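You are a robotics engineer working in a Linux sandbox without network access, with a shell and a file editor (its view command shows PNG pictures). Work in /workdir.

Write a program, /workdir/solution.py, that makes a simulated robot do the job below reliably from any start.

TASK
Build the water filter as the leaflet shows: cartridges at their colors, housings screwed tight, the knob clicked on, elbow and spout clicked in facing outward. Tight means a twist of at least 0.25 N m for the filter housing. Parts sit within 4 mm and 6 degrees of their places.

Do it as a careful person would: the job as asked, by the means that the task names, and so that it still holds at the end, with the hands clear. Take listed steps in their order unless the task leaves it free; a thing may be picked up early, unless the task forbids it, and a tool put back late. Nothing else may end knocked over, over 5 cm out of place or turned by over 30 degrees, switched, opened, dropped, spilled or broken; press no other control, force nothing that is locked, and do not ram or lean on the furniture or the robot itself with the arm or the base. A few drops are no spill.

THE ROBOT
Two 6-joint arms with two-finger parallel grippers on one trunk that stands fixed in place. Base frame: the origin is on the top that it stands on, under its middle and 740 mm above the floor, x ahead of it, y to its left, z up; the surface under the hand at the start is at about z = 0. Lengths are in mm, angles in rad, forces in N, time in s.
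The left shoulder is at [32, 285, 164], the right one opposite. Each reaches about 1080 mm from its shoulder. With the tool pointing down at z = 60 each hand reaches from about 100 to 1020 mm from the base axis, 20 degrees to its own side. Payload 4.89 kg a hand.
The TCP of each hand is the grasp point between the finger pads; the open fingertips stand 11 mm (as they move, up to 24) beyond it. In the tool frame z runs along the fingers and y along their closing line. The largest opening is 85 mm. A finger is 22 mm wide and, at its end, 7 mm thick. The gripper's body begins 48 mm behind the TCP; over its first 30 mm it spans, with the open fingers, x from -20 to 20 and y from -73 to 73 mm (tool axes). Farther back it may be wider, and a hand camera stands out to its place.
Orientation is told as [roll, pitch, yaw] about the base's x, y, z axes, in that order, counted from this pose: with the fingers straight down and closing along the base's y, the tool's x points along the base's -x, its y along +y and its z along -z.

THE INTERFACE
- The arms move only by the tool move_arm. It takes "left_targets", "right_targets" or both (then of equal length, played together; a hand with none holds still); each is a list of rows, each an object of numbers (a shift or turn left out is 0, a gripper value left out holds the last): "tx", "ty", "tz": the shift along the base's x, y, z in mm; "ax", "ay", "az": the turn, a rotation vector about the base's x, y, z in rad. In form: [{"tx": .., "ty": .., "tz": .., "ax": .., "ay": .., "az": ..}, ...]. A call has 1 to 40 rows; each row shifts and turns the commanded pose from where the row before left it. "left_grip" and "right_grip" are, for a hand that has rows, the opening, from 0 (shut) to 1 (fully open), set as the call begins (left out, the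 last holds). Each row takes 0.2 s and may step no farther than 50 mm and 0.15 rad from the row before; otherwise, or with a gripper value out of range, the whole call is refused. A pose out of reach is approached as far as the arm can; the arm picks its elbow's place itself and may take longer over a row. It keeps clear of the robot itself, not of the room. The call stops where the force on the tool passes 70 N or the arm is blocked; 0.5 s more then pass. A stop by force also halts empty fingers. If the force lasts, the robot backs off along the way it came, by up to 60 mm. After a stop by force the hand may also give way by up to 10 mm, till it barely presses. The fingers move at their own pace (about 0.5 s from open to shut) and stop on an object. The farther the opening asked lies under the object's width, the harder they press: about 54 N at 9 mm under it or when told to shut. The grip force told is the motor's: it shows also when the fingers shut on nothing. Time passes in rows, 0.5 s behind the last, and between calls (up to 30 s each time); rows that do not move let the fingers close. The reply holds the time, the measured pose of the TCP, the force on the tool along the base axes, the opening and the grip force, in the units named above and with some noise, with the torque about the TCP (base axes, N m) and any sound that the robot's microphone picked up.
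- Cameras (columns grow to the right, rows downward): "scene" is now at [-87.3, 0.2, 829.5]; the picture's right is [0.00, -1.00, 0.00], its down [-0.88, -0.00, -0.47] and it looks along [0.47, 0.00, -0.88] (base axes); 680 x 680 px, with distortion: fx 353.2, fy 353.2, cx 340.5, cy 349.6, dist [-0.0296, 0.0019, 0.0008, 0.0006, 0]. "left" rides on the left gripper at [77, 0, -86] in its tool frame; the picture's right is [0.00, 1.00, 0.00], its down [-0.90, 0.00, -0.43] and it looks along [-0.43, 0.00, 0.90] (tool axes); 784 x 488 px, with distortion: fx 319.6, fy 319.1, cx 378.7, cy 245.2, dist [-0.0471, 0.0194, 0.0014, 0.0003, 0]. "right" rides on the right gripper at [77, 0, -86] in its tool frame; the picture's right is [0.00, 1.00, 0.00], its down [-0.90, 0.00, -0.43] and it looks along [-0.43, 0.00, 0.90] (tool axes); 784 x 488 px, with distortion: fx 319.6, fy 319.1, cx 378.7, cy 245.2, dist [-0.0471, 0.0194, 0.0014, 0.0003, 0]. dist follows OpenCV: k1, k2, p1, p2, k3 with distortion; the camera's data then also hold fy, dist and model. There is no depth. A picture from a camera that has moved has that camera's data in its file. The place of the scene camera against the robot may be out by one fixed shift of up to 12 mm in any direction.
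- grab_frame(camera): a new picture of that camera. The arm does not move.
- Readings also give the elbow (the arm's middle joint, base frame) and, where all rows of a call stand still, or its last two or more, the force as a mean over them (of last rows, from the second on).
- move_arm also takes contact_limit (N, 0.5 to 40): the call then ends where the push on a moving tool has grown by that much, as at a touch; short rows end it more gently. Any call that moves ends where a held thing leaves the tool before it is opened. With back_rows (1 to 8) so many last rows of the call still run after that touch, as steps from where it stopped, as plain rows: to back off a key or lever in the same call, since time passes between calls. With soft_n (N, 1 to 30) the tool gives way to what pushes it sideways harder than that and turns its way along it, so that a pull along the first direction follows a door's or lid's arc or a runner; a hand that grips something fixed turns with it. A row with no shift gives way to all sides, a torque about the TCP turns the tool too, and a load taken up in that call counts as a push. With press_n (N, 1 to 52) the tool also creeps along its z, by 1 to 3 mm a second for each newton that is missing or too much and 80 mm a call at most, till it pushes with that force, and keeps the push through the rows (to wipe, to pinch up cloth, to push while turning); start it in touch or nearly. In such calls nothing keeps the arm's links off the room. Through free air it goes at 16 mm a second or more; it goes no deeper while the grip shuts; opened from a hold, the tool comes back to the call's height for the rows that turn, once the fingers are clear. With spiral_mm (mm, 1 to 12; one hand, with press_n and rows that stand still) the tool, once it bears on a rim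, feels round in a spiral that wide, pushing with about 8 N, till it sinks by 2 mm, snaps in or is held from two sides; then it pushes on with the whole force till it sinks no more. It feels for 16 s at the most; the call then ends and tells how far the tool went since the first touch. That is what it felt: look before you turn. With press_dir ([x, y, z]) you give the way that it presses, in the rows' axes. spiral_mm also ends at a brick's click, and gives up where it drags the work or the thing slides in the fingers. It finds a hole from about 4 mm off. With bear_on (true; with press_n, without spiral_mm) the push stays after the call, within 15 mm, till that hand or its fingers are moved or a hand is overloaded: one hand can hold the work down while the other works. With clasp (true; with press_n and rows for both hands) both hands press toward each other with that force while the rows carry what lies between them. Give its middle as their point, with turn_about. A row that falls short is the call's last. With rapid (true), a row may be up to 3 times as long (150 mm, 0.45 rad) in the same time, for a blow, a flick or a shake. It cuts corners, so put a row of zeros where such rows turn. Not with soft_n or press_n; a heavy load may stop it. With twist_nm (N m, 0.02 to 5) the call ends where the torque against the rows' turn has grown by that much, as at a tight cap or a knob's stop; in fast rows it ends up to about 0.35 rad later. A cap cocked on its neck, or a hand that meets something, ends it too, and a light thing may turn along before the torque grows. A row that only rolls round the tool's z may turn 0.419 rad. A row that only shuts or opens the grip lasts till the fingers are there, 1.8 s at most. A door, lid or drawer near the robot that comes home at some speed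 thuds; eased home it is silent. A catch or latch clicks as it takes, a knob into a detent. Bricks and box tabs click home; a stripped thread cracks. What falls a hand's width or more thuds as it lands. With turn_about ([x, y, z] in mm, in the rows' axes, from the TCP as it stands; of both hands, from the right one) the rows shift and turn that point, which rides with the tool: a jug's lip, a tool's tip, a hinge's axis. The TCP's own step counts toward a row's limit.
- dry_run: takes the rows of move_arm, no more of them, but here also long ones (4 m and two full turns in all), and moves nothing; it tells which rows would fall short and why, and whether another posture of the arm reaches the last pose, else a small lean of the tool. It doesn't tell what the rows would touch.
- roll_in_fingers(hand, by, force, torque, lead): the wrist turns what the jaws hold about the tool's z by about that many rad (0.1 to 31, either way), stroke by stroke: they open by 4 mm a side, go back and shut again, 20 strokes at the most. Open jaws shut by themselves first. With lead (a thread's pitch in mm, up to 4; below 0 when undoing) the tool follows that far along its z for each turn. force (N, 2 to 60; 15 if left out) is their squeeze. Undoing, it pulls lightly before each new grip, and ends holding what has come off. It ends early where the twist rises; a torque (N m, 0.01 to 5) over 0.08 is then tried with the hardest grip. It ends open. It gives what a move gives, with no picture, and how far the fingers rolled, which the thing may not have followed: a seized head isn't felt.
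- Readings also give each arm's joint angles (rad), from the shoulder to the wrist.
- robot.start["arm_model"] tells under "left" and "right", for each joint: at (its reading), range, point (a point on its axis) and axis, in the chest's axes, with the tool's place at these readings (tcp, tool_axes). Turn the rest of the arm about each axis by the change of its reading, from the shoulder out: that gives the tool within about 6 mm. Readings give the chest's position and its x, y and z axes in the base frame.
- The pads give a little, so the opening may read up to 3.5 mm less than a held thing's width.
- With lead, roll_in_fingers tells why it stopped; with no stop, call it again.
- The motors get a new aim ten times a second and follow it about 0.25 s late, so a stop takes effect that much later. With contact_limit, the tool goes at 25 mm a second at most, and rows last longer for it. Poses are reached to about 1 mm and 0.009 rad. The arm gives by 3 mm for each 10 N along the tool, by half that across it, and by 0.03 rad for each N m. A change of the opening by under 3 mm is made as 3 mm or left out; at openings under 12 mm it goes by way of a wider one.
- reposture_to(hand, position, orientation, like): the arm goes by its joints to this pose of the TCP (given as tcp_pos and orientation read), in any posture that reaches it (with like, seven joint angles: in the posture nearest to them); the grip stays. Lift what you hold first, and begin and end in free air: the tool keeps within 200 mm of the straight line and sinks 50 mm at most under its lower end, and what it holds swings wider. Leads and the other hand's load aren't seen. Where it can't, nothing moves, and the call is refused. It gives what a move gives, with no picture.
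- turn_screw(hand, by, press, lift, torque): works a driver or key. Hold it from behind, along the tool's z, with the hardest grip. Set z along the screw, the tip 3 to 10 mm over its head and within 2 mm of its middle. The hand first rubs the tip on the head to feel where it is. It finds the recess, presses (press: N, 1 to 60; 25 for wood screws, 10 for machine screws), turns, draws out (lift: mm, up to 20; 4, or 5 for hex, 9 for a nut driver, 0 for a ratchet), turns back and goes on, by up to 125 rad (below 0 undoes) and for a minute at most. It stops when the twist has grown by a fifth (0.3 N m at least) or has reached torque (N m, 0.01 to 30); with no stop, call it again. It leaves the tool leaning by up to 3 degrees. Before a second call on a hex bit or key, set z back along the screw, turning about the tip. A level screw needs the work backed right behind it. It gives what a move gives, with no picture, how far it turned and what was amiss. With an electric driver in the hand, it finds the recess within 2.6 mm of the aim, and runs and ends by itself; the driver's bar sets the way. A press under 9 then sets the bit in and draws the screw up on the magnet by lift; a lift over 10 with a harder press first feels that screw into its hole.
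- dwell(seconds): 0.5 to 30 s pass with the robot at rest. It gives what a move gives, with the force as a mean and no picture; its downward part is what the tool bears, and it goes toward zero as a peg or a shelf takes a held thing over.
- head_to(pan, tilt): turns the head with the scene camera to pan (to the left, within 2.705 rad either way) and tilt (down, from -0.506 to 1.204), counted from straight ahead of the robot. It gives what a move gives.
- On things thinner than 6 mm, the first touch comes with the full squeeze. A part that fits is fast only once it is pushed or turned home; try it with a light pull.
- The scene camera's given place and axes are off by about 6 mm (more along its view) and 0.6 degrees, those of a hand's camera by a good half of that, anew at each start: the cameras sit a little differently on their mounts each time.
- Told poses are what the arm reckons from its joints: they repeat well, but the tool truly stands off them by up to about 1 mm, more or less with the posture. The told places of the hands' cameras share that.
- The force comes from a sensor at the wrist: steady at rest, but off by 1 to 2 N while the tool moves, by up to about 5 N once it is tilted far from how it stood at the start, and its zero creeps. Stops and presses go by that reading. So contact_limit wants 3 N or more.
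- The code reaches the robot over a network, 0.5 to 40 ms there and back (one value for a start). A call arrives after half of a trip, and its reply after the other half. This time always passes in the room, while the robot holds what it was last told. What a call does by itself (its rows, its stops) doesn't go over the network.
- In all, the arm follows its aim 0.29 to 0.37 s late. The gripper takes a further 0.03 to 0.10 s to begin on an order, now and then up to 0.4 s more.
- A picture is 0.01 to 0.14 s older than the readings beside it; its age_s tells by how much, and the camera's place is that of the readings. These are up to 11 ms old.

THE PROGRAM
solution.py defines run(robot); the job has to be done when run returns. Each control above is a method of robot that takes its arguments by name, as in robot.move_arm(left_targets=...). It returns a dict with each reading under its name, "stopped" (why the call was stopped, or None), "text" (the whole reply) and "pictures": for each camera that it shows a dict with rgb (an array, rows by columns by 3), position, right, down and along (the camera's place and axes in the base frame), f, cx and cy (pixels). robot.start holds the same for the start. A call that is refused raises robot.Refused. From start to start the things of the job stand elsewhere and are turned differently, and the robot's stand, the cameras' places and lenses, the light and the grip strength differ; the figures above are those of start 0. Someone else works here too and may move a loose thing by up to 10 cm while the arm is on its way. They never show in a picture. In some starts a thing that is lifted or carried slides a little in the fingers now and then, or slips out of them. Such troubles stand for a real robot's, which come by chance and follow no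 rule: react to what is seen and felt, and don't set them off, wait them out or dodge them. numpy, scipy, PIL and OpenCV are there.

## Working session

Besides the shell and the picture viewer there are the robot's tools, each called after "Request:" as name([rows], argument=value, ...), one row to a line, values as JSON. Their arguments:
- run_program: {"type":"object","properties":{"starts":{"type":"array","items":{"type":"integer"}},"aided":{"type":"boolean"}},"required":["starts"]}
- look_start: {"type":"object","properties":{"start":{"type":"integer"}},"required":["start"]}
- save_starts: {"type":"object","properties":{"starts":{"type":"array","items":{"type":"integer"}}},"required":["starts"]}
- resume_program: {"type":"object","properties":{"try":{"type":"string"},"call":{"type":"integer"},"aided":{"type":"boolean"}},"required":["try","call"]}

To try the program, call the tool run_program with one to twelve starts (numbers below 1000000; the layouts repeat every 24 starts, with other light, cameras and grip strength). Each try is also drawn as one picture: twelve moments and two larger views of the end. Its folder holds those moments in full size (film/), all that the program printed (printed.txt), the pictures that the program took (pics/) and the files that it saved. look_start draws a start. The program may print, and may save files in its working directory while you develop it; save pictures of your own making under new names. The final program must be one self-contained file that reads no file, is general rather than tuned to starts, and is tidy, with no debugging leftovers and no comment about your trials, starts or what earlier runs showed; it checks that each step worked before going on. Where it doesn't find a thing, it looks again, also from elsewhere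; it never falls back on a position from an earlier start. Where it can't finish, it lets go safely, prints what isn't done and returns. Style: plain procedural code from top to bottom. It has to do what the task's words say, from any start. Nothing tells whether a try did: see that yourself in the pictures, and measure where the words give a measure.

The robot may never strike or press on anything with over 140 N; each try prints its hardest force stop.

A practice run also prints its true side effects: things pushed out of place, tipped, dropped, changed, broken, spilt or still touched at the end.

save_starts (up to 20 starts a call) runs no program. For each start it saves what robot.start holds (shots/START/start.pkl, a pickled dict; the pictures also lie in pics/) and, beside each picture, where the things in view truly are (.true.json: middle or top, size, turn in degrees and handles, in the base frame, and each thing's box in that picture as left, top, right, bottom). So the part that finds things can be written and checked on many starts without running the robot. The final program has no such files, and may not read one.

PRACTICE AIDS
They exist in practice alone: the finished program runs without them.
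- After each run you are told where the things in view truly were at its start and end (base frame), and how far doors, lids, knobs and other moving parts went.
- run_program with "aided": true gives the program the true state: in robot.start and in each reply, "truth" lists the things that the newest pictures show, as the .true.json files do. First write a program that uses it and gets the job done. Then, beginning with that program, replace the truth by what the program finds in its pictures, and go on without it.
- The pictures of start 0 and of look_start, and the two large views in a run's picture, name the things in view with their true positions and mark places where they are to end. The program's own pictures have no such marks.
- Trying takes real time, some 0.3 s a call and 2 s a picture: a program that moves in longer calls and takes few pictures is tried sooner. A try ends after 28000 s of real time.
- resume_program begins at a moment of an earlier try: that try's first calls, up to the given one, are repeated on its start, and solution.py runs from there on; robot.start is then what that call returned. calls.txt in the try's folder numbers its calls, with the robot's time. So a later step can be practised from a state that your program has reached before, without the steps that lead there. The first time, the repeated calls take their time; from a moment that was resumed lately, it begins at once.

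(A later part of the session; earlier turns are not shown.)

```bash
cd /workdir && cat src/55_search.py src/60_looking.py
```

```text
# ---------------------------------------------------------------- pictures and their colours

# Colours as log(red / green), log(blue / green) and log(green), counted from the table's: middles and spreads.
TABLE_SPREAD = np.array([0.04, 0.06, 0.4])
COLOURS = {"white": ((0.17, 0.10, 0.35), (0.05, 0.06, 0.25)), "grey": ((0.14, 0.16, -0.35), (0.05, 0.06, 0.22)),
           "black": ((0.13, 0.10, -1.2), (0.07, 0.09, 0.3)), "metal": ((0.2, 0.05, 0.0), (0.06, 0.08, 0.6)),
           "paper": ((0.17, 0.10, 0.0), (0.06, 0.08, 0.6)), "blue": ((-0.32, 0.57, -0.4), (0.12, 0.12, 0.5)),
           "clear": ((-0.03, 0.19, -0.38), (0.06, 0.06, 0.4)), "green": ((-0.43, -0.35, -0.3), (0.11, 0.11, 0.5)),
           "wood": ((0.35, -0.24, -0.1), (0.07, 0.09, 0.5)), "red": ((0.85, -0.08, -0.6), (0.2, 0.12, 0.5))}


def read_picture(job, camera, data):
    """A camera's picture without distortion, with its told pose and the robot as it stood."""
    lens = np.array([[data["f"], 0, data["cx"]], [0, data["fy"], data["cy"]], [0, 0, 1]])
    size = data["rgb"].shape[1::-1]
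    maps = cv2.initUndistortRectifyMap(lens, np.asarray(data["dist"], float), None, lens, size, cv2.CV_32FC1)
    rgb = cv2.remap(data["rgb"], *maps, cv2.INTER_CUBIC, borderMode=cv2.BORDER_REPLICATE).astype(np.float32)
    axes = Rotation.from_matrix(np.array([data["right"], data["down"], data["along"]]).T)
    spheres = [MAST[:-6], [(0, 0, 10, 68)]]
    for hand in SIDE:
        arm = arm_spheres(hand, joints_now(job, hand))
        in_hand = np.vstack([PALM[:5], finger_spheres(job["reading"][hand + "_gripper_width"])])
        spheres += [arm[:35], spheres_in(tool_now(job, hand), in_hand)] if hand == camera else [arm]
    picture = dict(camera=camera, told=pose(data["position"], axes.as_rotvec()), focus=np.diag(lens)[:2],
                   centre=lens[:2, 2], smooth=cv2.GaussianBlur(rgb, (0, 0), 0.7), robot=np.vstack(spheres))
    mask_robot(job, picture)
    rate_colours(job, picture)
    return picture


def covered_by(picture, outlines, margin):
    """The pixels inside outlines, each the hull of points given in the camera's frame."""
    covered = np.zeros(picture["smooth"].shape[:2], np.uint8)
    for points in outlines:
        points = points[points[:, 2] > 20]
        if len(points) > 2:
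            cv2.fillConvexPoly(covered, cv2.convexHull(pixels_of(picture, points).round().astype(np.int32)), 1)
    return cv2.dilate(covered, np.ones((2 * margin + 1,) * 2, np.uint8)) > 0


def mask_robot(job, picture):
    """Marks the pixels that the robot leaves free."""
    centres = carried(inverse(camera_pose(job, picture)), picture["robot"][:, :3])
    first = unit(np.cross(centres, (0, 1, 0)))
    angles = circle(12)[:, None]
    around = np.cos(angles) * first[:, None] + np.sin(angles) * np.cross(unit(centres), first)[:, None]
    free = ~covered_by(picture, centres[:, None] + 1.04 * picture["robot"][:, 3, None, None] * around, 3)
    picture["free"] = np.pad(free[3:-3, 3:-3], 3)


def table_grid(low, high, step):
    return np.stack(np.meshgrid(np.arange(low[0], high[0], step), np.arange(low[1], high[1], step), 0.0), -1)[:, :, 0]


def pixels_at(job, picture, points):
    return pixels_of(picture, carried(inverse(camera_pose(job, picture)), points))


def rate_colours(job, picture):
    """Rates each pixel for each colour, from -100 (it is the table) to 100 (it has that colour)."""
    logs = np.log(picture["smooth"] + 6)
    logs = np.dstack([logs[..., 0] - logs[..., 1], logs[..., 2] - logs[..., 1], logs[..., 1]])
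    tint = job["tints"].get(picture["camera"])
    if tint is None:
        pixels = pixels_at(job, picture, table_grid((100, -480), (520, 480), 8).reshape(-1, 3))
        tints = value_at(logs, pixels[value_at(picture["free"], pixels)])[:, :2]
        tint = np.median(tints[tints.sum(axis=1) < np.percentile(tints.sum(axis=1), 55)], axis=0)
    for _ in range(3):
        is_table = picture["free"] & (length(logs[..., :2] - tint) < 0.06)
        tint = (logs[is_table][:, :2].sum(axis=0) + 5000 * tint) / (is_table.sum() + 5000)
    job["tints"].setdefault(picture["camera"], tint)
    usual = (logs[is_table][:, 2].sum() + 4.6) / (is_table.sum() + 1)
    weight, light = (cv2.blur(cv2.blur(np.float32(image), (75, 75)), (75, 75)) for image in (is_table, is_table * logs[..., 2]))
    logs -= np.dstack([np.broadcast_to(tint, weight.shape + (2,)), (light + 0.01 * usual) / (weight + 0.01)])

    def likeness(middle, deviation):
        return np.exp(-0.5 * np.sum(np.square((logs - np.float32(middle)) / np.float32(deviation)), axis=2))

    # Metal mirrors the table, but unevenly.
    table, anything = likeness(0, TABLE_SPREAD), 0.03
    uneven = np.sqrt(np.abs(cv2.blur(logs[..., 2] ** 2, (5, 5)) - cv2.blur(logs[..., 2], (5, 5)) ** 2))
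    glint = np.clip((uneven - 2 * np.median(uneven[::4, ::4]) - 0.02) / 0.06, 0, 1) * (logs[..., 2] > -0.3)
    rates = []
    for name, colour in COLOURS.items():
        like = likeness(*colour) + (2 * glint * table if name == "metal" else 0)
        rates.append((100 * (like - table - anything / 2) / (like + table + anything)).astype(np.int8))
    picture["rates"], picture["table"] = np.dstack(rates), table > 0.1


def find_table(job, picture):
    """The corners of the table top, low and high, from its colour in the scene camera's picture."""
    grid = table_grid((100, -1000), (1000, 1000), 5)
    pixels = pixels_at(job, picture, grid)
    green = value_at(picture["table"] & picture["free"], pixels)
    across = grid[green.mean(axis=1) > 0.3, 0, 1]
    along = grid[0, green.mean(axis=0) > 0.2, 0]
    if len(across) < 100 or len(along) < 60:
        raise RuntimeError("the table is not seen")
    return np.array([0, across.min()]), np.array([along.max(), across.max()])


# ---------------------------------------------------------------- finding things by their colours

def open_pixels(job, picture, known):
    """The free pixels that look down on the table and show none of the known things."""
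    camera = inverse(camera_pose(job, picture))
    outlines = [carried(camera @ thing["pose"], corners_of(solid)) for thing in known for solid in thing["solids"]]
    table = carried(camera, table_grid(job["table"][0] + 20, job["table"][1] - 15, 10).reshape(-1, 3))
    return picture["free"] & covered_by(picture, [table], 0) & ~covered_by(picture, outlines, 3)


def probes_of(solids):
    """Some hundred points on a thing's skin, with their normals and the numbers of their colours."""
    step = min(17.0, np.sqrt(len(skin(solids, 8)[0]) * 64 / (400 if len(solids) > 8 else 150)))
    points, normals, colours = skin(solids, step)
    return points, normals * step ** 2, np.array([list(COLOURS).index(colour) for colour in colours])


def support(job, views, probes, poses):
    """For each pose: the area that shows the thing's colours less that which does not, and the area seen.

    Each view is a picture with a mask of the pixels that count.
    """
    points, normals, colours = probes
    gain, seen = np.zeros((2, len(poses)))
    for picture, mask in views:
        frames = np.float32(inverse(camera_pose(job, picture)) @ poses)
        shown = carried(frames, points).astype(np.float32)
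        facing = -np.sum(normals.astype(np.float32) @ np.swapaxes(frames[:, :3, :3], 1, 2) * unit(shown), axis=2)
        pixels = pixels_of(picture, shown)
        weights = np.maximum(facing, 0) * value_at(mask, pixels) * np.minimum(300 / np.maximum(shown[..., 2], 1), 2)
        gain += np.sum(weights * value_at(picture["rates"], pixels, colours), axis=1) / 100
        seen += weights.sum(axis=1)
    return gain, seen


def breed(score, thing, poses, play, axes, count):
    """Breeds the pose with the best score from the given ones, by ever smaller changes of about play."""
    random = np.random.default_rng(1)
    for share in 1, 0.7, 0.5, 0.3, 0.2, 0.1:
        poses = poses[np.argsort(-score(poses))[:int(2 + 20 * share)]]
        parents = random.choice(poses, count)
        twists = random.normal(size=(count, 6)) * play * share
        pivots = pose(carried(parents, middle_of(thing["solids"]))[:, 0]) if axes is None else axes
        poses = np.concatenate([poses, pivots @ pose(twists[:, :3], twists[:, 3:]) @ inverse(pivots) @ parents])
    return poses[np.argmax(score(poses))]


def best_pose(job, views, thing, poses, play, axes=None, count=400):
    """The pose near the given ones that a thing's colours support best."""
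    probes = probes_of(thing["solids"])
    return breed(lambda poses: support(job, views, probes, poses)[0], thing, poses, play, axes, count)


def best_outline(job, picture, thing, play, axes, count=8000):
    """The pose, within about play of a thing's own, in which its outline runs best along the picture's edges."""
    across, down = (cv2.Sobel(picture["smooth"], cv2.CV_32F, *order) / 8 for order in ((1, 0), (0, 1)))
    grain = cv2.GaussianBlur(np.dstack([np.sum(a * b, axis=2) for a, b in ((across, across), (down, down), (across, down))]), (0, 0), 1.3)
    grain = (grain[..., 1] - grain[..., 0] + 2j * grain[..., 2]) / (grain[..., 0] + grain[..., 1] + 12) * picture["free"]
    camera = camera_pose(job, picture)
    eye = (inverse(thing["pose"]) @ camera)[:3, 3]
    points, directions = outline(thing["solids"], eye, 6 * length(eye) / picture["focus"][0])
    seen = ~hidden_by([thing], carried(thing["pose"], points), camera[:3, 3])

    def score(poses):
        pixels, further = (pixels_of(picture, carried(inverse(camera) @ poses, (points + ahead * directions)[seen])) for ahead in (0, 0.1))
        return np.real(value_at(grain, pixels) * (unit(further - pixels) @ (1, 1j)) ** 2).sum(axis=1)

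    random = np.random.default_rng(3)
    twists = random.normal(size=(count, 6)) * play * random.uniform(0.1, 1.3, (count, 1))
    poses = axes @ pose(twists[:, :3], twists[:, 3:]) @ inverse(axes) @ thing["pose"]
    return breed(score, thing, poses, play / 4, axes, 400)


def likely_poses(job, views, thing, low, high):
    """Poses in which some point of a thing lies on a spot of its colour, between two corners on the table."""
    random, count = np.random.default_rng(2), 50000
    points, _, colours = probes_of(thing["solids"])
    ways, anchors = random.choice(RESTING[thing["kind"]], count), random.integers(len(points), size=count)
    ways[:, :2, 3] -= np.einsum("nij,nj->ni", ways[:, :2], np.insert(points[anchors], 3, 1, axis=1))
    spots = np.insert(random.uniform(low, high, (count, 2)), 2, 0, axis=1)
    tops = spots + np.einsum("nij,nj->ni", ways[:, :3], np.insert(points[anchors], 3, 1, axis=1))
    gain = np.zeros(count)
    for picture, mask in views:
        pixels = pixels_at(job, picture, tops)
        gain += value_at(mask, pixels) * value_at(picture["rates"], pixels, colours[anchors])
    best = np.argsort(-gain * random.uniform(0.5, 1, count))[:200]
    return np.concatenate([pose(spots[best]) @ spin(angle + random.uniform(0, 0.4, 200)) @ ways[best] for angle in circle(16)])


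def quality(job, views, thing):
    """How well a thing's colours show where it is thought to be, from -1 to 1, and the area seen."""
    gain, seen = support(job, views, probes_of(thing["solids"]), thing["pose"][None])
    return gain[0] / (seen[0] + 1), seen[0]


def best_by_edges(job, pictures, choices, known):
    """Fits things in different poses to the edges, and gives the one whose outline meets them best."""
    gains = []
    for thing in choices:
        fit_outline(job, pictures, thing, ANY_WAY if thing["leans"] else ON_TABLE, reaches=(6, 4, 2), others=known)
        met, count = np.sum([fit_outline(job, [picture], dict(thing), ON_TABLE, reaches=(3, 2), others=known)
                             for picture in pictures], axis=(0, 2))
        gains.append(met - (0.38 if thing["leans"] else 0.3) * count)
    return choices[np.argmax(gains)]


def turned_round(thing):
    pivot = pose(carried(thing["pose"], middle_of(thing["solids"]))[0])
    return dict(thing, pose=pivot @ spin(np.pi) @ inverse(pivot) @ thing["pose"])


def ways_to_rest(job, views, thing, play):
    """The thing in each way that it could rest about where it is."""
    body = middle_of([max(thing["solids"], key=lambda solid: np.prod(solid["high"] - solid["low"]))])
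    spot = pose(carried(thing["pose"], body)[0] * (1, 1, 0))
    starts = [spot @ spin(circle(36)) @ shifted(way, carried(way, body)[0] * (-1, -1, 0)) for way in RESTING[thing["kind"]]]
    return [dict(thing, pose=best_pose(job, views, thing, poses, play, count=150)) for poses in starts]


def find_thing(job, pictures, thing, known):
    """Searches the table for a thing like this, beside the known ones. None if there is none."""
    views = [(picture, open_pixels(job, picture, known)) for picture in pictures]
    probes = probes_of(thing["solids"])
    play = np.array([0.08, 0.08, 0, 0, 0, 0]) * length(np.subtract(*bounds(thing["solids"]))) + (0, 0, 0, 0, 0, 0.15)
    thing = dict(thing, pose=best_pose(job, views, thing, likely_poses(job, views, thing, *job["table"]), play))
    choices = ways_to_rest(job, views, thing, play / 2)
    for holder in (other for other in known if (thing["kind"], other["kind"]) == ("spout", "holder")):
        poses = np.concatenate([holder["pose"] @ pose(hole) @ spin(circle(72)) for hole in HOLES])
        choices.append(dict(thing, pose=best_pose(job, views, thing, poses, play / 10, count=100)))
    gains = support(job, views, probes, np.array([choice["pose"] for choice in choices]))[0]
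    if gains.max() <= 0:
        return None
    views = sorted(views, key=lambda view: -quality(job, [view], choices[np.argmax(gains)])[1])[:5]
    choices = [choices[i] for i in np.flatnonzero(gains > 0.7 * gains.max())]

    # A part may also lean on something. Colours tell the ways of resting apart only roughly, so edges decide.
    for choice in choices[:2] if thing["kind"] in GRIPS and len(pictures) > 2 else []:
        leaning = best_pose(job, views, thing, choice["pose"][None], np.array([6, 6, 6, 0.15, 0.15, 0.08]))
        resting_gain, leaning_gain = support(job, views, probes, np.array([choice["pose"], leaning]))[0]
        if leaning_gain > 1.25 * resting_gain and carried(leaning, probes[0])[:, 2].min() > -6:
            choices.append(dict(thing, pose=leaning, leans=True))
    pictures = [picture for picture, _ in views]
    thing = best_by_edges(job, pictures, choices, known)
    if thing["kind"] in ("base", "housing"):
        thing = best_by_edges(job, pictures, [thing, turned_round(thing)], known)
    best_views = sorted(views, key=lambda view: -np.prod(quality(job, [view], thing)))[:3]
    return thing if quality(job, best_views, thing)[0] > 0.1 else None


# ---------------------------------------------------------------- looking round

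# The loose things, the most striking ones first.
LOOSE = ["holder", "rest"] + 3 * ["housing"] + CARTRIDGES[::-1] + 3 * ["ring"] + ["elbow", "knob", "spout"]
# Where things may stand that have not been found yet.
UNSEEN = new_thing("unseen", solids=[block("", (160, -700, 0), (800, 700, 120)), block("", (380, -700, 0), (800, 700, 175))])
# For the left hand: points on the table to look at, with the hand's heading; the right hand mirrors them.
SURVEY_VIEWS = [((240, 410), 1.57), ((500, 420), 0.4), ((420, 170), 0.0)]
SECOND_VIEWS = [((300, 540), 0.8), ((620, 380), -0.8), ((330, 270), -1.6), ((230, 30), 0.8)]
CALIBRATION_VIEWS = [(175, -2.2), (260, -0.8), (175, 0.8), (260, 2.2)]
BASE_PLAY = np.array([3, 3, 0.3, 0.001, 0.001, 0.02])
HELD_PLAY = np.array([0.3, 0.3, 1, 0.004, 0.004, 0.1])
SLID_PLAY = np.array([8, 0.4, 10, 0.004, 0.004, 0.004])
PIVOTED_PLAY = np.array([8, 0.4, 10, 0.004, 0.15, 0.004])
SEAT_PLAY = np.array([0.7, 0.7, 2, 0.02, 0.02, 0.2])
FLAT_PLAY = np.array([1, 1, 0.5, 0.005, 0.005, 0.01])
ASKEW_PLAY = np.array([3, 3, 5, 0.25, 0.25, 0])


def take_picture(job, camera):
    return read_picture(job, camera, job["robot"].grab_frame(camera=camera)["pictures"][camera])


def look_down_at(job, hand, point, distance, yaw):
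    """A list with one picture of a point, from about this far and with about this heading; empty if there is no way."""
    tools, costs = [], []
    leans = [(0, 0)] + list(itertools.product((0.25, 0.5), circle(8)))
    for (lean, way), turn, farther in itertools.product(leans, (0, -0.5, 0.5, -1, 1, -2, 2), (0, 60)):
        leaning = pose(point, lean * np.array([np.cos(way), np.sin(way), 0]))
        tools.append(backed(leaning @ spin(yaw + turn) @ DOWN, distance + farther))
        costs.append(2 * lean + abs(turn) + farther / 100)
    rooms = room(job, hand, joints_for(hand, np.array(tools)), job["opening"][hand])
    best = np.argmin(np.array(costs) + 10 * (rooms < 15) + 10 * (rooms < 5))
    if rooms[best] < 5:
        return []
    try:
        travel(job, hand, tools[best])
    except NoWay:
        return []
    return [take_picture(job, hand)]


def look_over_table(job, views):
    """Pictures of the table from both hands. Each survey looks from other sides."""
    pictures, middle = [], np.mean(job["table"], axis=0)[1]
    for hand in job["working hand"], OTHER[job["working hand"]]:
        for (x, y), yaw in views:
            pictures += look_down_at(job, hand, (x, middle + SIDE[hand] * y, 0), 230, SIDE[hand] * (yaw - 0.9 * job["surveys"]))
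    return pictures


def calibrate(job, scene):
    """Learns from pictures of the base how the cameras sit on their mounts. Gives the pictures."""
    base, pictures = job["base"], []
    for hand in job["working hand"], OTHER[job["working hand"]]:
        for distance, yaw in CALIBRATION_VIEWS:
            pictures += look_down_at(job, hand, base["pose"][:3, 3] + DECK * UP, distance, SIDE[hand] * yaw)
    views = [(picture, open_pixels(job, picture, [])) for picture in pictures]
    base["pose"] = best_pose(job, views, base, base["pose"][None], np.array([10, 10, 0, 0, 0, 0.03]))
    job["mounts"] = {camera: pose() for camera in job["mounts"]}
    met, count = fit_outline(job, pictures, base, ON_TABLE, cameras=list(SIDE), reaches=(14, 10, 8, 6, 4, 3, 2, 2))
    log("cal", met / (count + 5))
    if len(pictures) < 6 or np.sum(met < 0.25 * count) > 1:
        raise RuntimeError("the pictures of the base disagree")
    fit_outline(job, [scene], base, ON_TABLE / 1e4, cameras=["scene"], reaches=(10, 8, 5, 3, 2, 2))
    job["calibrated"] = True
    return pictures


def find_all(job, pictures):
    """Finds the leaflet, the base and all that is not on it. Gives the kinds of the parts that it misses."""
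    for picture in pictures:
        mask_robot(job, picture)
    known, missing, kinds = [], [], list(LOOSE)
    for kind, _ in job["parts"]:
        kinds.remove(kind)
    for wanted in [new_thing("leaflet"), job["base"]] + [new_thing(kind) for kind in kinds]:
        thing = find_thing(job, pictures, wanted, known)
        if thing is None:
            missing.append(wanted["kind"])
        elif thing["kind"] == "leaflet":
            known += [thing, new_thing("prop", thing["pose"] @ inverse(RESTING["leaflet"][0]))]
        else:
            wanted.update(thing)
            known.append(wanted)
    job["things"] = known
    return missing


def set_walls(job, scene):
    """Measures the table; there may be walls close behind it and beside it."""
    job["table"] = low, high = find_table(job, scene)
    job["walls"] = [new_thing("walls", solids=[block("", (high[0] + 20, -2000, -100), (2000, 2000, 2000)),
                                               block("", (-500, high[1] + 90, -100), (2000, 2000, 2000)),
                                               block("", (-500, -2000, -100), (2000, low[1] - 90, 2000))])]


def survey(job):
    """Finds the things: first roughly with the scene camera, then with the hands' cameras."""
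    job["things"] = besides(job["things"], UNSEEN) + [UNSEEN]
    for hand in sorted(SIDE, key=lambda hand: -SIDE[hand] * tool_now(job, hand)[1, 3]):
        park(job, hand)
    pictures = [take_picture(job, "scene")]
    set_walls(job, pictures[0])
    missing = find_all(job, pictures)
    for views in SURVEY_VIEWS, SECOND_VIEWS:
        job["things"].append(UNSEEN)
        pictures += look_over_table(job, views)
        if not job["calibrated"] and "base" not in missing:
            pictures += calibrate(job, pictures[0])
            set_walls(job, pictures[0])
        missing = find_all(job, pictures)
        if job["calibrated"] and not missing:
            break
    job["surveys"] += 1
    log("survey", missing)
    if set(missing) - {"holder", "rest"} or not job["calibrated"]:
        raise RuntimeError("not found: " + ", ".join(missing))


def set_parts(job, parts):
    """Notes which parts are on the base, as pairs of a kind and a pose in the base's frame."""
    job["parts"] = parts
    job["base"]["solids"] = SHAPES["base"] + [solid for kind, seat in parts for solid in moved(SHAPES[kind], seat)]


def with_parts(job, parts, gone=()):
    """A copy of the job in which these parts are on the base and some loose things are gone."""
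    base = dict(job["base"])
    others = [thing for thing in job["things"] if not any(thing is other for other in (job["base"], *gone))]
    copy = dict(job, base=base, things=others + [base])
    set_parts(copy, parts)
    return copy


def look(job, hand, wide=False):
    """A hand's picture; if wide or needed, the scene camera's too. Follows the base, and finds it again if it was moved."""
    pictures = [take_picture(job, camera) for camera in (hand, "scene")[:1 + wide]]
    base, held = job["base"], job["held"][hand]
    others = besides(job["things"], base)
    if held is not None:
        held["pose"] = tool_now(job, hand) @ held["in hand"]
        others.append(held)
    for searched in False, True:
        fitted = dict(base, pose=levelled(base["pose"], 0))
        met, count = fit_outline(job, pictures, fitted, BASE_PLAY, reaches=(6, 4, 2, 2), others=others)
        log("  base", met.round(), count, twist_of(inverse(levelled(base["pose"], 0)) @ fitted["pose"]) * (1, 1, 1, 1e3, 1e3, 1e3))
        if met.sum() > 0.25 * count.sum() + 10 and (wide or count.sum() > 200):
            base["pose"] = fitted["pose"]
            return pictures
        if not wide:
            return look(job, hand, wide=True)
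        if count.sum() < 60:
            return pictures
        found = None if searched else find_thing(job, pictures, base, others)
        if found is None:
            raise RuntimeError("the base is not where it was")
        base.update(found)


def edge_share(job, pictures, thing, play, others, axes=None):
    """Fits a thing to the pictures, and tells what share of its outline then lies on edges."""
    met, count = fit_outline(job, pictures, thing, play, axes, reaches=(6, 4, 2, 2), others=others).sum(axis=1)
    return met / (count + 5)


def locate(job, pictures, thing):
    """Measures a loose thing closely, and makes sure that nothing else has left its place."""
    for other in job["things"]:
        if other["kind"] not in LOOSE:
            continue
        others = besides(job["things"], other)
        views = [(picture, open_pixels(job, picture, others)) for picture in pictures]
        if other is thing:
            near = best_pose(job, views, thing, thing["pose"][None], np.array([5, 5, 0, 0, 0, 0.08]), count=150)
            best = best_by_edges(job, pictures, [dict(thing), dict(thing, pose=near)], others)
            if thing["kind"] == "housing":
                best = best_by_edges(job, pictures, [best, turned_round(best)], others)
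            thing.update(best)
        colours, seen = quality(job, views, other)
        if other is thing or colours * seen < -0.2 * seen - 100:
            edges = edge_share(job, pictures, dict(other), ON_TABLE, others)
            log("  locate", other["kind"], other is thing, round(colours, 2), round(seen), round(edges, 2))
            if edges + max(colours, 0) < 0.4:
                raise RuntimeError("the %s is not where it was" % other["kind"])


def locate_in_hand(job, hand, picture):
    """Measures how a part lies in the fingers, where it may have slid."""
    held, tool = job["held"][hand], tool_now(job, hand)
    picture = dict(picture, robot=picture["robot"][length(picture["robot"][:, :3] - tool[:3, 3]) < 100])
    mask_robot(job, picture)
    pads = backed(tool, -PAD_DEPTH)
    choices = [dict(held)]
    for play in SLID_PLAY, PIVOTED_PLAY:
        choices.append(dict(held, pose=best_outline(job, picture, held, play, pads)))
        fit_outline(job, [picture], choices[-1], play / 4, pads, reaches=(4, 3), others=job["things"])
    shares = [edge_share(job, [picture], choice, HELD_PLAY, job["things"], choice["pose"] @ pose(middle_of(held["solids"]) * UP))
              for choice in choices]
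    best = np.argmax(np.subtract(shares, (0, 0.05, 0.12)))
    log("  held", np.array(shares), best, twist_of(inverse(pads) @ choices[best]["pose"] @ inverse(held["pose"]) @ pads) * (1, 1, 1, 57, 57, 57))
    held["pose"] = choices[best]["pose"]
    held["in hand"] = inverse(tool) @ held["pose"]


def newest_part(job):
    kind, seat = job["parts"][-1]
    return new_thing(kind, job["base"]["pose"] @ seat)


def reseat(job, seat):
    set_parts(job, job["parts"][:-1] + [(job["parts"][-1][0], seat)])


def inspect(job, hand):
    """Measures the newest part on the base, notes its heading and gives its pose in the base's frame."""
    pictures = look(job, hand)
    part, (kind, seat) = newest_part(job), job["parts"][-1]
    others, axes = with_parts(job, job["parts"][:-1])["things"], part["pose"]
    choices = [(part, FLAT_PLAY if kind == "ring" else SEAT_PLAY, 0)]
    if kind in FACING:
        choices.append((dict(part, pose=best_outline(job, pictures[0], part, SEAT_PLAY, axes, 1000)), SEAT_PLAY, 0))
    for height in (8, 20) if kind == "ring" else ():
        views = [(picture, picture["free"]) for picture in pictures]
        choices.append((dict(part, pose=best_pose(job, views, part, raised(axes, height)[None], ASKEW_PLAY)), ANY_WAY, 0.08))
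    shares = [edge_share(job, pictures, choice, play, others, axes) - doubt for choice, play, doubt in choices]
    log("  inspect", kind, np.array(shares), *[twist_of(inverse(axes) @ t[0]["pose"]) * (1, 1, 1, 57, 57, 57) for t in choices])
    if max(shares) < 0.25:
        set_parts(job, job["parts"][:-1])
        raise RuntimeError("the %s is not on the base" % kind)
    found = inverse(job["base"]["pose"]) @ choices[np.argmax(shares)][0]["pose"]
    reseat(job, pose(seat[:3, 3], (0, 0, heading(found[:3, 0]))))
    return found
```

```bash
cd /workdir && cat src/70_grasps.py src/80_handling.py
```

```text
# ---------------------------------------------------------------- choosing how to take a part and where to put it

def new_hold(point, width, leans=(0,), turns=None, tilt=0.0, cost=0.0, gap=18.0, squeeze=11.0, wall=0.0):
    """A way to hold a part: the point of it between the pads, and its width there.

    The tool leans from the part's axis (tilted for a piece that lies across it) and stands round it by
    the given angles, by any if there are none. The fingers open by the gap and shut by the squeeze.
    With wall, their very tips pinch a wall that is so far from the point.
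    """
    return dict(frame=pose(point) @ pitch(tilt), width=width, leans=leans, turns=turns, cost=cost,
                opening=width + gap, shut=max(width - squeeze, 0), wall=wall)


RING_WALL, PAD_HALF, PAD_DEPTH = 23.3, 11.0, 13.0
LEANS = (0, 0.35, 0.6, 0.8, 1.0, 1.2, 1.4, 1.57, 1.8, 2.05, 2.35)
SQUARE = (np.pi / 2, -np.pi / 2)
# The holds by which parts are brought to the base.
GRIPS = {"elbow": [new_hold((9.7, 0, 33), 40, LEANS[2:], SQUARE)],
         "ring": [new_hold((0, 0, 2.5), 7.3, gap=12.7, wall=RING_WALL)],
         "housing": [new_hold((0, 0, 99), 53.6, LEANS)],
         "knob": [new_hold((0, 0, 16.5), 26.8, LEANS)],
         "spout": [new_hold((0, 0, 55), 16.8, LEANS[3:]), new_hold((0, 0, 72), 16.8, LEANS[3:], cost=1)]}
GRIPS.update({kind: [new_hold((0, 0, 71), 36.4, LEANS, squeeze=9)] for kind in CARTRIDGES})
# Further holds that will do to move a part out of a tight spot.
SPARE_GRIPS = {"elbow": [new_hold((0, 0, 22.5), 45, LEANS[3:], SQUARE, np.pi / 2, 1, gap=14),
                         new_hold((0, 0, 13), 22, LEANS[6:9], SQUARE, cost=2, gap=14)],
               "housing": [new_hold((0, 0, height), 51.6, LEANS[3:], cost=1) for height in (38, 70)],
               "spout": [new_hold((0, 0, 34), 16.8, LEANS[5:], cost=1, gap=12),
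                         new_hold((0, 0, 108), 8, LEANS[5:], cost=2, gap=14),
                         new_hold((33, 0, 156), 8, LEANS[5:], SQUARE, np.pi / 2, 3, gap=14)]}
SPARE_GRIPS.update({kind: [new_hold((0, 0, 45), 35.8, LEANS[3:], cost=1, squeeze=9)] for kind in CARTRIDGES})
# The holds from above on parts that stand on the base.
TOP_GRIPS = {"elbow": new_hold((0, 0, 33), 22, turns=(0,)), "housing": new_hold((0, 0, 104), 53.6),
             "spout": new_hold((-3, 0, 106), 8, turns=(0,), gap=20)}
# The heights over the table at which a part's foot first meets the base or what is on it, is let go, and ends.
SEATS = {"elbow": (SOCKET_TOP, 35.5, 32), "ring": (PEG_TOP, 60.8, DECK), "housing": (140, 44.5, 35),
         "knob": (STEM_TOP, 32.5, DECK), "spout": (SOCKET_TOP, 35.5, 32)}
SEATS.update({kind: (PEG_TOP, 50, 50) for kind in CARTRIDGES})
HOVER, STAND_OFF, LIFT, DRAG_SLACK = 8.0, 90.0, 35.0, 9.0
LEAST_ROOM, GOOD_ROOM, BEST_MERIT, FAIR_MERIT = 2.0, 7.0, 8.6, 7.0


def rest_under(job, ring):
    """The rest that a ring lies flat on, or None."""
    for rest in things_like(job, "rest"):
        along, across, height = (inverse(rest["pose"]) @ ring["pose"])[:3, 3]
        if abs(along) < 105 and abs(across) < 11 and height > 9 and not ring["leans"]:
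            return rest
    return None


def grasps(job, thing, hold):
    """The tool poses that take a thing by a hold, and how awkward each is."""
    frame, tip = thing["pose"] @ hold["frame"], fingertip(hold["width"])
    turns = circle(16) - heading(frame[:3, 0]) if hold["turns"] is None else hold["turns"]
    if abs(frame[2, 2]) < 0.7:
        upward = heading(frame[2, :3])
        turns = [upward for turn in turns if abs(wrapped(turn - upward)) < 0.35][:1]
    if hold["wall"] and thing["leans"]:
        turns = []
    elif hold["wall"] and rest_under(job, thing):
        # A ring overhangs its rest, and is pinched where it lies on it.
        turns = heading(rest_under(job, thing)["pose"][:3, 1]) - heading(frame[:3, 0]) + circle(2)
    turn, lean, flip = np.array(list(itertools.product(turns, hold["leans"], circle(2)))).reshape(-1, 3).T
    if not len(turn):
        return np.zeros((0, 4, 4)), turn
    if hold["wall"]:
        return backed(frame @ spin(turn) @ pose((0, hold["wall"], 0)) @ DOWN @ spin(flip), tip - 1.5), lean

    # A thin part is held near the pads' lower corner, which has to stay over the table.
    tools, height = frame @ spin(turn) @ pitch(lean) @ DOWN @ spin(flip), frame[2, 3] - 1.5
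    across, along = np.abs(tools[:, 2, 0]) + 1e-6, np.abs(tools[:, 2, 2]) + 1e-6
    inset = np.minimum(height / 2 / across, PAD_HALF)
    depth = np.minimum((height - inset * across) / along, PAD_DEPTH)
    tools = tools @ pose(np.c_[(PAD_HALF - inset) * np.sign(tools[:, 2, 0]), 0 * depth, depth - tip])
    costs = hold["cost"] + 6 * (1 + tools[:, 2, 2]) + 2.5 * ((flip == 0) & (lean > 0.5))
    return tools[tools[:, 2, 2] < -0.33], costs[tools[:, 2, 2] < -0.33]


def room_along(job, hand, stations, opening, load=NO_LOAD, skip=()):
    """The least room on short ways. Each station holds one tool pose for each way."""
    joints = joints_for(hand, np.stack(stations, axis=1))
    smooth = np.all(np.abs(np.diff(joints, axis=1)) < 1.2, axis=(1, 2))
    rooms = np.full(len(joints), -FAR)
    each = room(job, hand, joints[smooth].reshape(-1, 6), opening, load, skip, at_table=True)
    rooms[smooth] = each.reshape(-1, len(stations)).min(axis=1)
    return rooms


def room_to_take(job, hand, thing, tools, hold):
    """The room for coming to tool poses along the fingers, and for lifting from there."""
    if hold["wall"]:
        tools = backed(tools, 16)
    stations = [backed(tools, distance) for distance in (STAND_OFF, 55, 25, 0)]
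    return np.minimum(room_along(job, hand, stations, hold["opening"]),
                      room_along(job, hand, [tools, raised(tools, LIFT)], hold["width"], skip=[thing]))


def merit_of(rooms, costs):
    return np.where(rooms < LEAST_ROOM, -np.inf, np.minimum(rooms, GOOD_ROOM) + 0.05 * rooms - costs)


def seats_at(job, kind, site):
    """Where a part may be let go at a site on the base: its poses, their costs, and from how high it is lowered."""
    first_touch, height, _ = SEATS[kind]
    turns = wrapped(circle(24))
    costs = np.zeros(len(turns))
    if kind in FACING:
        turns, costs = turns + FACING[kind], 0.8 * np.abs(turns)
    return dict(poses=job["base"]["pose"] @ pose(site + (height,)) @ spin(turns), costs=costs,
                rise=first_touch + HOVER - height)


def place_merits(job, hand, held, places):
    """How good each of the places is for a part that lies so in the hand."""
    tools, opening = places["poses"] @ inverse(held["in hand"]), held["hold"]["opening"]
    load = load_spheres(held)
    # Only what stands out from a part's axis could meet its neighbours; a ring is let go close beside the peg.
    outer = load[length(carried(inverse(held["in hand"]), load[:, :3])[:, :2]) > 30]
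    skip = [job["base"]] if held["kind"] == "ring" else []
    rooms = room_along(job, hand, [tools], opening, outer, skip)
    fit = (rooms >= LEAST_ROOM) & (tools[:, 2, 2] < 0.1)
    leaving = [backed(tools[fit], distance) for distance in (0, 30, 60, STAND_OFF)]
    coming = [raised(tools[fit], places["rise"] + height) for height in (0, LIFT)]
    rooms[~fit] = -FAR
    rooms[fit] = np.minimum.reduce([rooms[fit], room_along(job, hand, leaving, opening, skip=skip),
                                    room_along(job, hand, coming, held["hold"]["width"], load, skip) + 4])
    return merit_of(rooms, places["costs"] + 6 * (1 + tools[:, 2, 2]))


def picks_of(job, things, holds):
    """All ways to take one of the things by one of the holds, the best first."""
    picks = []
    for hand, thing, hold in itertools.product(SIDE, things, holds):
        tools, costs = grasps(job, thing, hold)
        merits = merit_of(room_to_take(job, hand, thing, tools, hold), costs - SIDE[hand] * thing["pose"][1, 3] / 400)
        picks += [dict(merit=merit, hand=hand, thing=thing, hold=hold, tool=tool)
                  for merit, tool in zip(merits, tools) if merit > -np.inf]
    return sorted(picks, key=lambda pick: -pick["merit"])


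def as_held(pick):
    return dict(pick["thing"], hold=pick["hold"], **{"in hand": inverse(pick["tool"]) @ pick["thing"]["pose"]})


def plan_move(job, picks, places):
    """The best of the picks for bringing its part to one of the places (or None), and the merit of both.

    The places keep their merits, for parts that lie alike in the hand.
    """
    best, plan, weighed = -np.inf, None, places.setdefault("weighed", {})
    for pick in picks:
        if pick["merit"] + BEST_MERIT < best:
            break
        held = as_held(pick)
        lie = held["in hand"][:3]
        alike = pick["hand"], *lie[:, 2].round(1), *lie[:, 3].round(-1), *lie[:, 0].round(1) * (held["kind"] in FACING)
        if alike not in weighed:
            weighed[alike] = place_merits(job, pick["hand"], held, places).max()
        if pick["merit"] + weighed[alike] > best:
            best, plan = pick["merit"] + weighed[alike], pick
    return plan, best


def free_places(job, kind):
    """Poses in which a part could rest on clear spots of the table."""
    spots = table_grid((200, -440), (560, 441), 20).reshape(-1, 3)
    clearance = gaps_to(job["things"], np.insert(spots + 15 * UP, 3, 0, axis=1), far=130.0)
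    merits, poses = clearance - 0.08 * length(spots - (380, 0, 0)), []
    for _ in range(3):
        spot = spots[np.argmax(merits)]
        merits[length(spots - spot) < 150] = -np.inf
        for way in RESTING[kind][-1:] if kind == "ring" else RESTING[kind][:2]:
            centred = shifted(way, carried(way, middle_of(SHAPES[kind]))[0] * (-1, -1, 0))
            poses += list(pose(spot) @ spin(circle(8)) @ centred)
    return dict(poses=np.array(poses), costs=np.zeros(len(poses)), rise=20.0)


def better_places(job, later, kind, seats):
    """Free places, each costing what it lacks for bringing a part from there to the seats when the job is as later."""
    places = free_places(job, kind)
    for i, place in enumerate(places["poses"]):
        picks = picks_of(later, [new_thing(kind, place)], GRIPS[kind])
        places["costs"][i] = 2 * BEST_MERIT - plan_move(later, picks, seats)[1]
    return places


def drags_of(job, ring):
    """Short clear shifts along a ring's rest, or over the table, after which it can well be pinched."""
    rest, others, drags = rest_under(job, ring), besides(job["things"], ring), []
    flat = levelled(ring["pose"], ring["pose"][2, 3] if rest else 0)
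    rim = np.insert(skin(ring["solids"], 8)[0], 3, 1.0, axis=1)
    for way in heading(rest["pose"][:3, 0]) + circle(2) if rest else circle(8):
        shifts = []
        for shift in np.outer(range(30, 190, 15), (np.cos(way), np.sin(way), 0)):
            there = new_thing("ring", shifted(flat, shift))
            if gaps_to(besides(others, rest), spheres_in(there["pose"], rim)).min() < 3 or rest_under(job, there) is not rest:
                break
            if len(shifts) < 2 and picks_of(dict(job, things=others), [there], GRIPS["ring"]):
                shifts.append(shift)
        drags += shifts[-1:]
    return drags


def plan_drag(job, rings):
    """The hand, the ring, the pose of shut fingertips inside it and its shift, for the best way to drag one.

    A corner of the fingertips leads, and it is their lowest point, so that they do not ride up on the ring.
    """
    lean, way, side, flip = np.array(list(itertools.product(np.arange(5) * 0.12, np.arange(5) * np.pi / 8, (-1, 1), circle(2)))).T
    leaning = spin(0.6 * side) @ pose(turn=lean[:, None] * np.c_[np.sin(side * way), np.cos(side * way), 0 * way])
    plans = []
    for ring, hand in itertools.product(rings, SIDE):
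        rest = rest_under(job, ring)
        middles = pose(ring["pose"][:3, 3] * (1, 1, rest is not None) + np.outer(1 + 13 * lean, UP))
        for shift in drags_of(job, ring):
            tools = backed(middles @ spin(heading(shift)) @ leaning @ spin(flip) @ DOWN, fingertip(0))
            ends = shifted(tools, shift + DRAG_SLACK * unit(shift))
            stations = [backed(tools, STAND_OFF), backed(tools, 45), tools, shifted(tools, shift / 2), ends, backed(ends, STAND_OFF)]
            merits = merit_of(room_along(job, hand, stations, 0, skip=[ring, rest]), 15 * lean + length(shift) / 100)
            plans.append((merits.max(), hand, ring, tools[np.argmax(merits)], shift))
    merit, *plan = max(plans, key=lambda plan: plan[0], default=[-np.inf])
    if merit == -np.inf:
        raise RuntimeError("no hand gets at a ring")
    return plan


def plan_stroke(job, hold, turn):
    """The hand and tool pose that turn the newest part on the base farthest toward a turn, and how far."""
    part, without = newest_part(job), with_parts(job, job["parts"][:-1])
    angles = np.linspace(0, turn, int(abs(turn) / 0.25) + 2)
    swept = (part["pose"] @ spin(angles) @ inverse(part["pose"]))[:, None] @ grasps(job, part, hold)[0]
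    strokes = []
    for hand in SIDE:
        stations = [backed(swept, distance).reshape(-1, 4, 4) for distance in (0, 45, STAND_OFF)]
        rooms = room_along(without, hand, stations, hold["opening"]).reshape(swept.shape[:2])
        rooms[1:][np.abs(np.diff(joints_for(hand, swept)[..., 5], axis=0)) > 1] = -FAR
        merits = merit_of(np.minimum.accumulate(rooms), 2 * (hand != job["working hand"]) - 6 * np.abs(angles)[:, None])
        far, start = np.unravel_index(np.argmax(merits), merits.shape)
        strokes.append((merits.max(), hand, swept[0, start], angles[far]))
    merit, *stroke = max(strokes, key=lambda stroke: stroke[0])
    if merit == -np.inf:
        raise RuntimeError("no hand gets at the %s from above" % part["kind"])
    return stroke


# ---------------------------------------------------------------- taking parts and putting them down

# Where a part is tried in turn: along and across the view of the hand's camera, which tells distance least well.
ASIDE = [(0, 0), (0, 0), (1.5, 0), (-1.5, 0), (3, 0), (-3, 0), (0.8, 1.4), (-0.8, -1.4), (0.8, -1.4), (-0.8, 1.4),
         (4.5, 0), (-4.5, 0)]


def feel_way(job, hand, goal, step=1.2, limit=5):
    """Goes slowly toward a pose until something is touched. Tells how far short of it the tool is."""
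    move(job, hand, [goal], step, contact_limit=limit)
    log("  feel", (tool_now(job, hand) - goal)[:3, 3], job["reading"][hand + "_force"], (job["reading"]["stopped"] or "")[:40])
    return length((tool_now(job, hand) - goal)[:3, 3])


def come_near(job, hand, tool, opening):
    grip(job, hand, opening)
    travel(job, hand, backed(tool, STAND_OFF))


def let_go(job, hand, opening):
    grip(job, hand, opening)
    job["held"][hand] = None
    go_straight(job, hand, backed(job["aim"][hand], STAND_OFF), within=5)


def grasp_like(job, thing, hold, tool):
    """The tool pose for a hold that is like one planned before the thing was measured anew; None if none is."""
    tools = [other for other in grasps(job, thing, hold)[0] if apart(other, tool) < 15]
    return min(tools, key=lambda other: apart(other, tool), default=None)


def skim(job, hand, tool, clearance):
    """Touches what a ring lies on, and raises the fingertips just clear of it. Tells how much too high they are."""
    go_straight(job, hand, backed(tool, 8), within=0.8)
    short = feel_way(job, hand, backed(tool, -5), 0.4, 3.5) - 5
    go_straight(job, hand, raised(tool_now(job, hand), clearance), within=0.35)
    return short


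def close_on(job, hand, kind, hold, tool):
    """Comes to a tool pose along the fingers and shuts them on a part."""
    if hold["wall"]:
        short = skim(job, hand, tool, 0.9)
    else:
        go_straight(job, hand, backed(tool, 32), within=0.8)
        short = feel_way(job, hand, tool, 3)
    if short > 3:
        raise RuntimeError("something is in the way to the " + kind)
    width = grip(job, hand, hold["shut"])
    log("  closed", kind, width, job["reading"][hand + "_finger_force"])
    if abs(width - hold["width"]) > 3.5:
        raise RuntimeError("the fingers missed the " + kind)


def drag_ring(job, rings):
    """Draws a ring that cannot be pinched to a better spot, with shut fingertips inside it."""
    hand, ring, tool, shift = plan_drag(job, rings)
    log("drag", hand, ring["pose"][:3, 3], shift, tool[:3, 2])
    come_near(job, hand, tool, 0)
    planned = ring["pose"][:3, 3] * (1, 1, 0)
    locate(job, look(job, hand, wide=True), ring)
    if skim(job, hand, shifted(tool, ring["pose"][:3, 3] * (1, 1, 0) - planned), 1.4) > 3:
        raise RuntimeError("something is in the way to the ring")
    end = shifted(job["aim"][hand], shift)
    if feel_way(job, hand, shifted(end, DRAG_SLACK * unit(shift)), 3) > 3:
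        raise RuntimeError("something is in the way of the ring")
    go_straight(job, hand, end)
    flat = levelled(ring["pose"], ring["pose"][2, 3] if rest_under(job, ring) else 0)
    ring.update(pose=shifted(flat, shift), leans=False)
    let_go(job, hand, 0)


def fetch(job, things, holds, places):
    """Takes up the one of the things that can best be brought to one of the places. Gives the hand."""
    for _ in range(5):
        pick = plan_move(job, picks_of(job, things, holds), places)[0]
        if pick is None and holds[0]["wall"]:
            drag_ring(job, things)
            continue
        if pick is None:
            break
        hand, thing, hold = pick["hand"], pick["thing"], pick["hold"]
        log("fetch", thing["kind"], hand, thing["pose"][:3, 3], "lie", as_held(pick)["in hand"][:3, 2], "merit", round(pick["merit"], 1))
        come_near(job, hand, pick["tool"], hold["opening"])
        locate(job, look(job, hand, wide=True), thing)
        tool = grasp_like(job, thing, hold, pick["tool"])
        if tool is not None and room_to_take(job, hand, thing, tool[None], hold)[0] > 0.5:
            close_on(job, hand, thing["kind"], hold, tool)
            thing.update(as_held(dict(pick, tool=tool)), leans=False)
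            job["held"][hand], job["things"] = thing, besides(job["things"], thing)
            go_straight(job, hand, raised(tool, LIFT), step=8)
            return hand
    raise RuntimeError("there is no way to take the " + things[0]["kind"])


def still_holds(job, hand):
    held = job["held"][hand]
    return held is not None and abs(job["reading"][hand + "_gripper_width"] - held["hold"]["width"]) < 4


def carry_over(job, hand, places):
    """Carries the held part over the best of the places, and gives that place."""
    held = job["held"][hand]
    merits = place_merits(job, hand, held, places)
    if merits.max() == -np.inf:
        raise RuntimeError("there is no room to put down the " + held["kind"])
    place = places["poses"][np.argmax(merits)]
    travel(job, hand, raised(place, places["rise"] + LIFT) @ inverse(held["in hand"]))
    if not still_holds(job, hand):
        raise RuntimeError("the %s has slipped out" % held["kind"])
    return place


def put_on_table(job, hand, places):
    held, place = job["held"][hand], carry_over(job, hand, places)
    locate_in_hand(job, hand, look(job, hand)[0])
    go_straight(job, hand, raised(place, 15) @ inverse(held["in hand"]))
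    feel_way(job, hand, raised(place, -3) @ inverse(held["in hand"]), 0.7, 3.5)
    held["pose"] = place
    job["things"].append(held)
    let_go(job, hand, held["hold"]["opening"])


def line_up(job, hand, site, height, aside=(0, 0, 0)):
    """Holds the part upright over a site, its foot at a height. False if that is not near where it is."""
    held = job["held"][hand]
    for _ in range(4):
        locate_in_hand(job, hand, look(job, hand)[0])
        seat = levelled(held["pose"], held["pose"][2, 3])
        seat[:2, 3] = (carried(job["base"]["pose"], (*site, 0))[0] + aside)[:2]
        if apart(seat @ inverse(held["in hand"]), tool_now(job, hand)) > 15:
            return False
        seat[2, 3] = height
        miss = apart(seat, held["pose"])
        log("  line up", (seat - held["pose"])[:3, 3])
        go_straight(job, hand, seat @ inverse(held["in hand"]), within=0.5, step=8)
        if miss < (1.2 if held["kind"] == "ring" else 2.5):
            break
    return True


def lower(job, hand, depth, limit):
    """Lowers the held part gently, and follows where a chamfer leads it. Tells whether it got so deep."""
    height = job["aim"][hand][2, 3] - depth
    for _ in range(4):
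        before = job["aim"][hand]
        if feel_way(job, hand, raised(before, height - before[2, 3]), 1.0, limit) < 2.5:
            return True
        if length((tool_now(job, hand) - before)[:2, 3]) < 0.6:
            break
    return False


def put_on_base(job, hand, site):
    """Lowers the held part to its site. Where it meets a rim, it is raised and tried a little to one side."""
    held = job["held"][hand]
    kind, (first_touch, height, end_height) = held["kind"], SEATS[held["kind"]]
    carry_over(job, hand, seats_at(job, kind, site))
    for along_view, across_view in ASIDE:
        closing = job["aim"][hand][:3, 1]
        if not line_up(job, hand, site, first_touch + HOVER, along_view * np.cross(UP, closing) + across_view * closing):
            carry_over(job, hand, seats_at(job, kind, site))
            continue
        hover = job["aim"][hand]
        if lower(job, hand, first_touch + HOVER - height, 14 if kind in FACING else 8):
            if kind != "ring" or line_up(job, hand, site, height):
                break
        go_straight(job, hand, hover, step=5)
    else:
        raise RuntimeError("the %s does not go into its place" % kind)
    turn = heading((inverse(job["base"]["pose"]) @ held["pose"])[:3, 0])
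    set_parts(job, job["parts"] + [(kind, pose(site + (end_height if kind == "ring" else height,), (0, 0, turn)))])
    let_go(job, hand, 13 if kind == "ring" else held["hold"]["opening"])


def get_clear(job):
    """Puts down what the working hand holds, opens it and draws it back from whatever it is at."""
    hand = job["working hand"]
    if still_holds(job, hand):
        try:
            feel_way(job, hand, raised(tool_now(job, hand), 20), 4, 15)
            put_on_table(job, hand, free_places(job, job["held"][hand]["kind"]))
        except (RuntimeError, job["robot"].Refused):
            feel_way(job, hand, raised(tool_now(job, hand), -tool_now(job, hand)[2, 3]), 2)
    job["held"][hand] = None
    grip(job, hand, min(job["reading"][hand + "_gripper_width"] + 14, FULL_OPENING))
    for _ in range(3):
        if room(job, hand, joints_now(job, hand)[None], job["opening"][hand])[0] < 25 and tool_now(job, hand)[2, 3] < 200:
            feel_way(job, hand, backed(tool_now(job, hand), 30), 5, 15)
```

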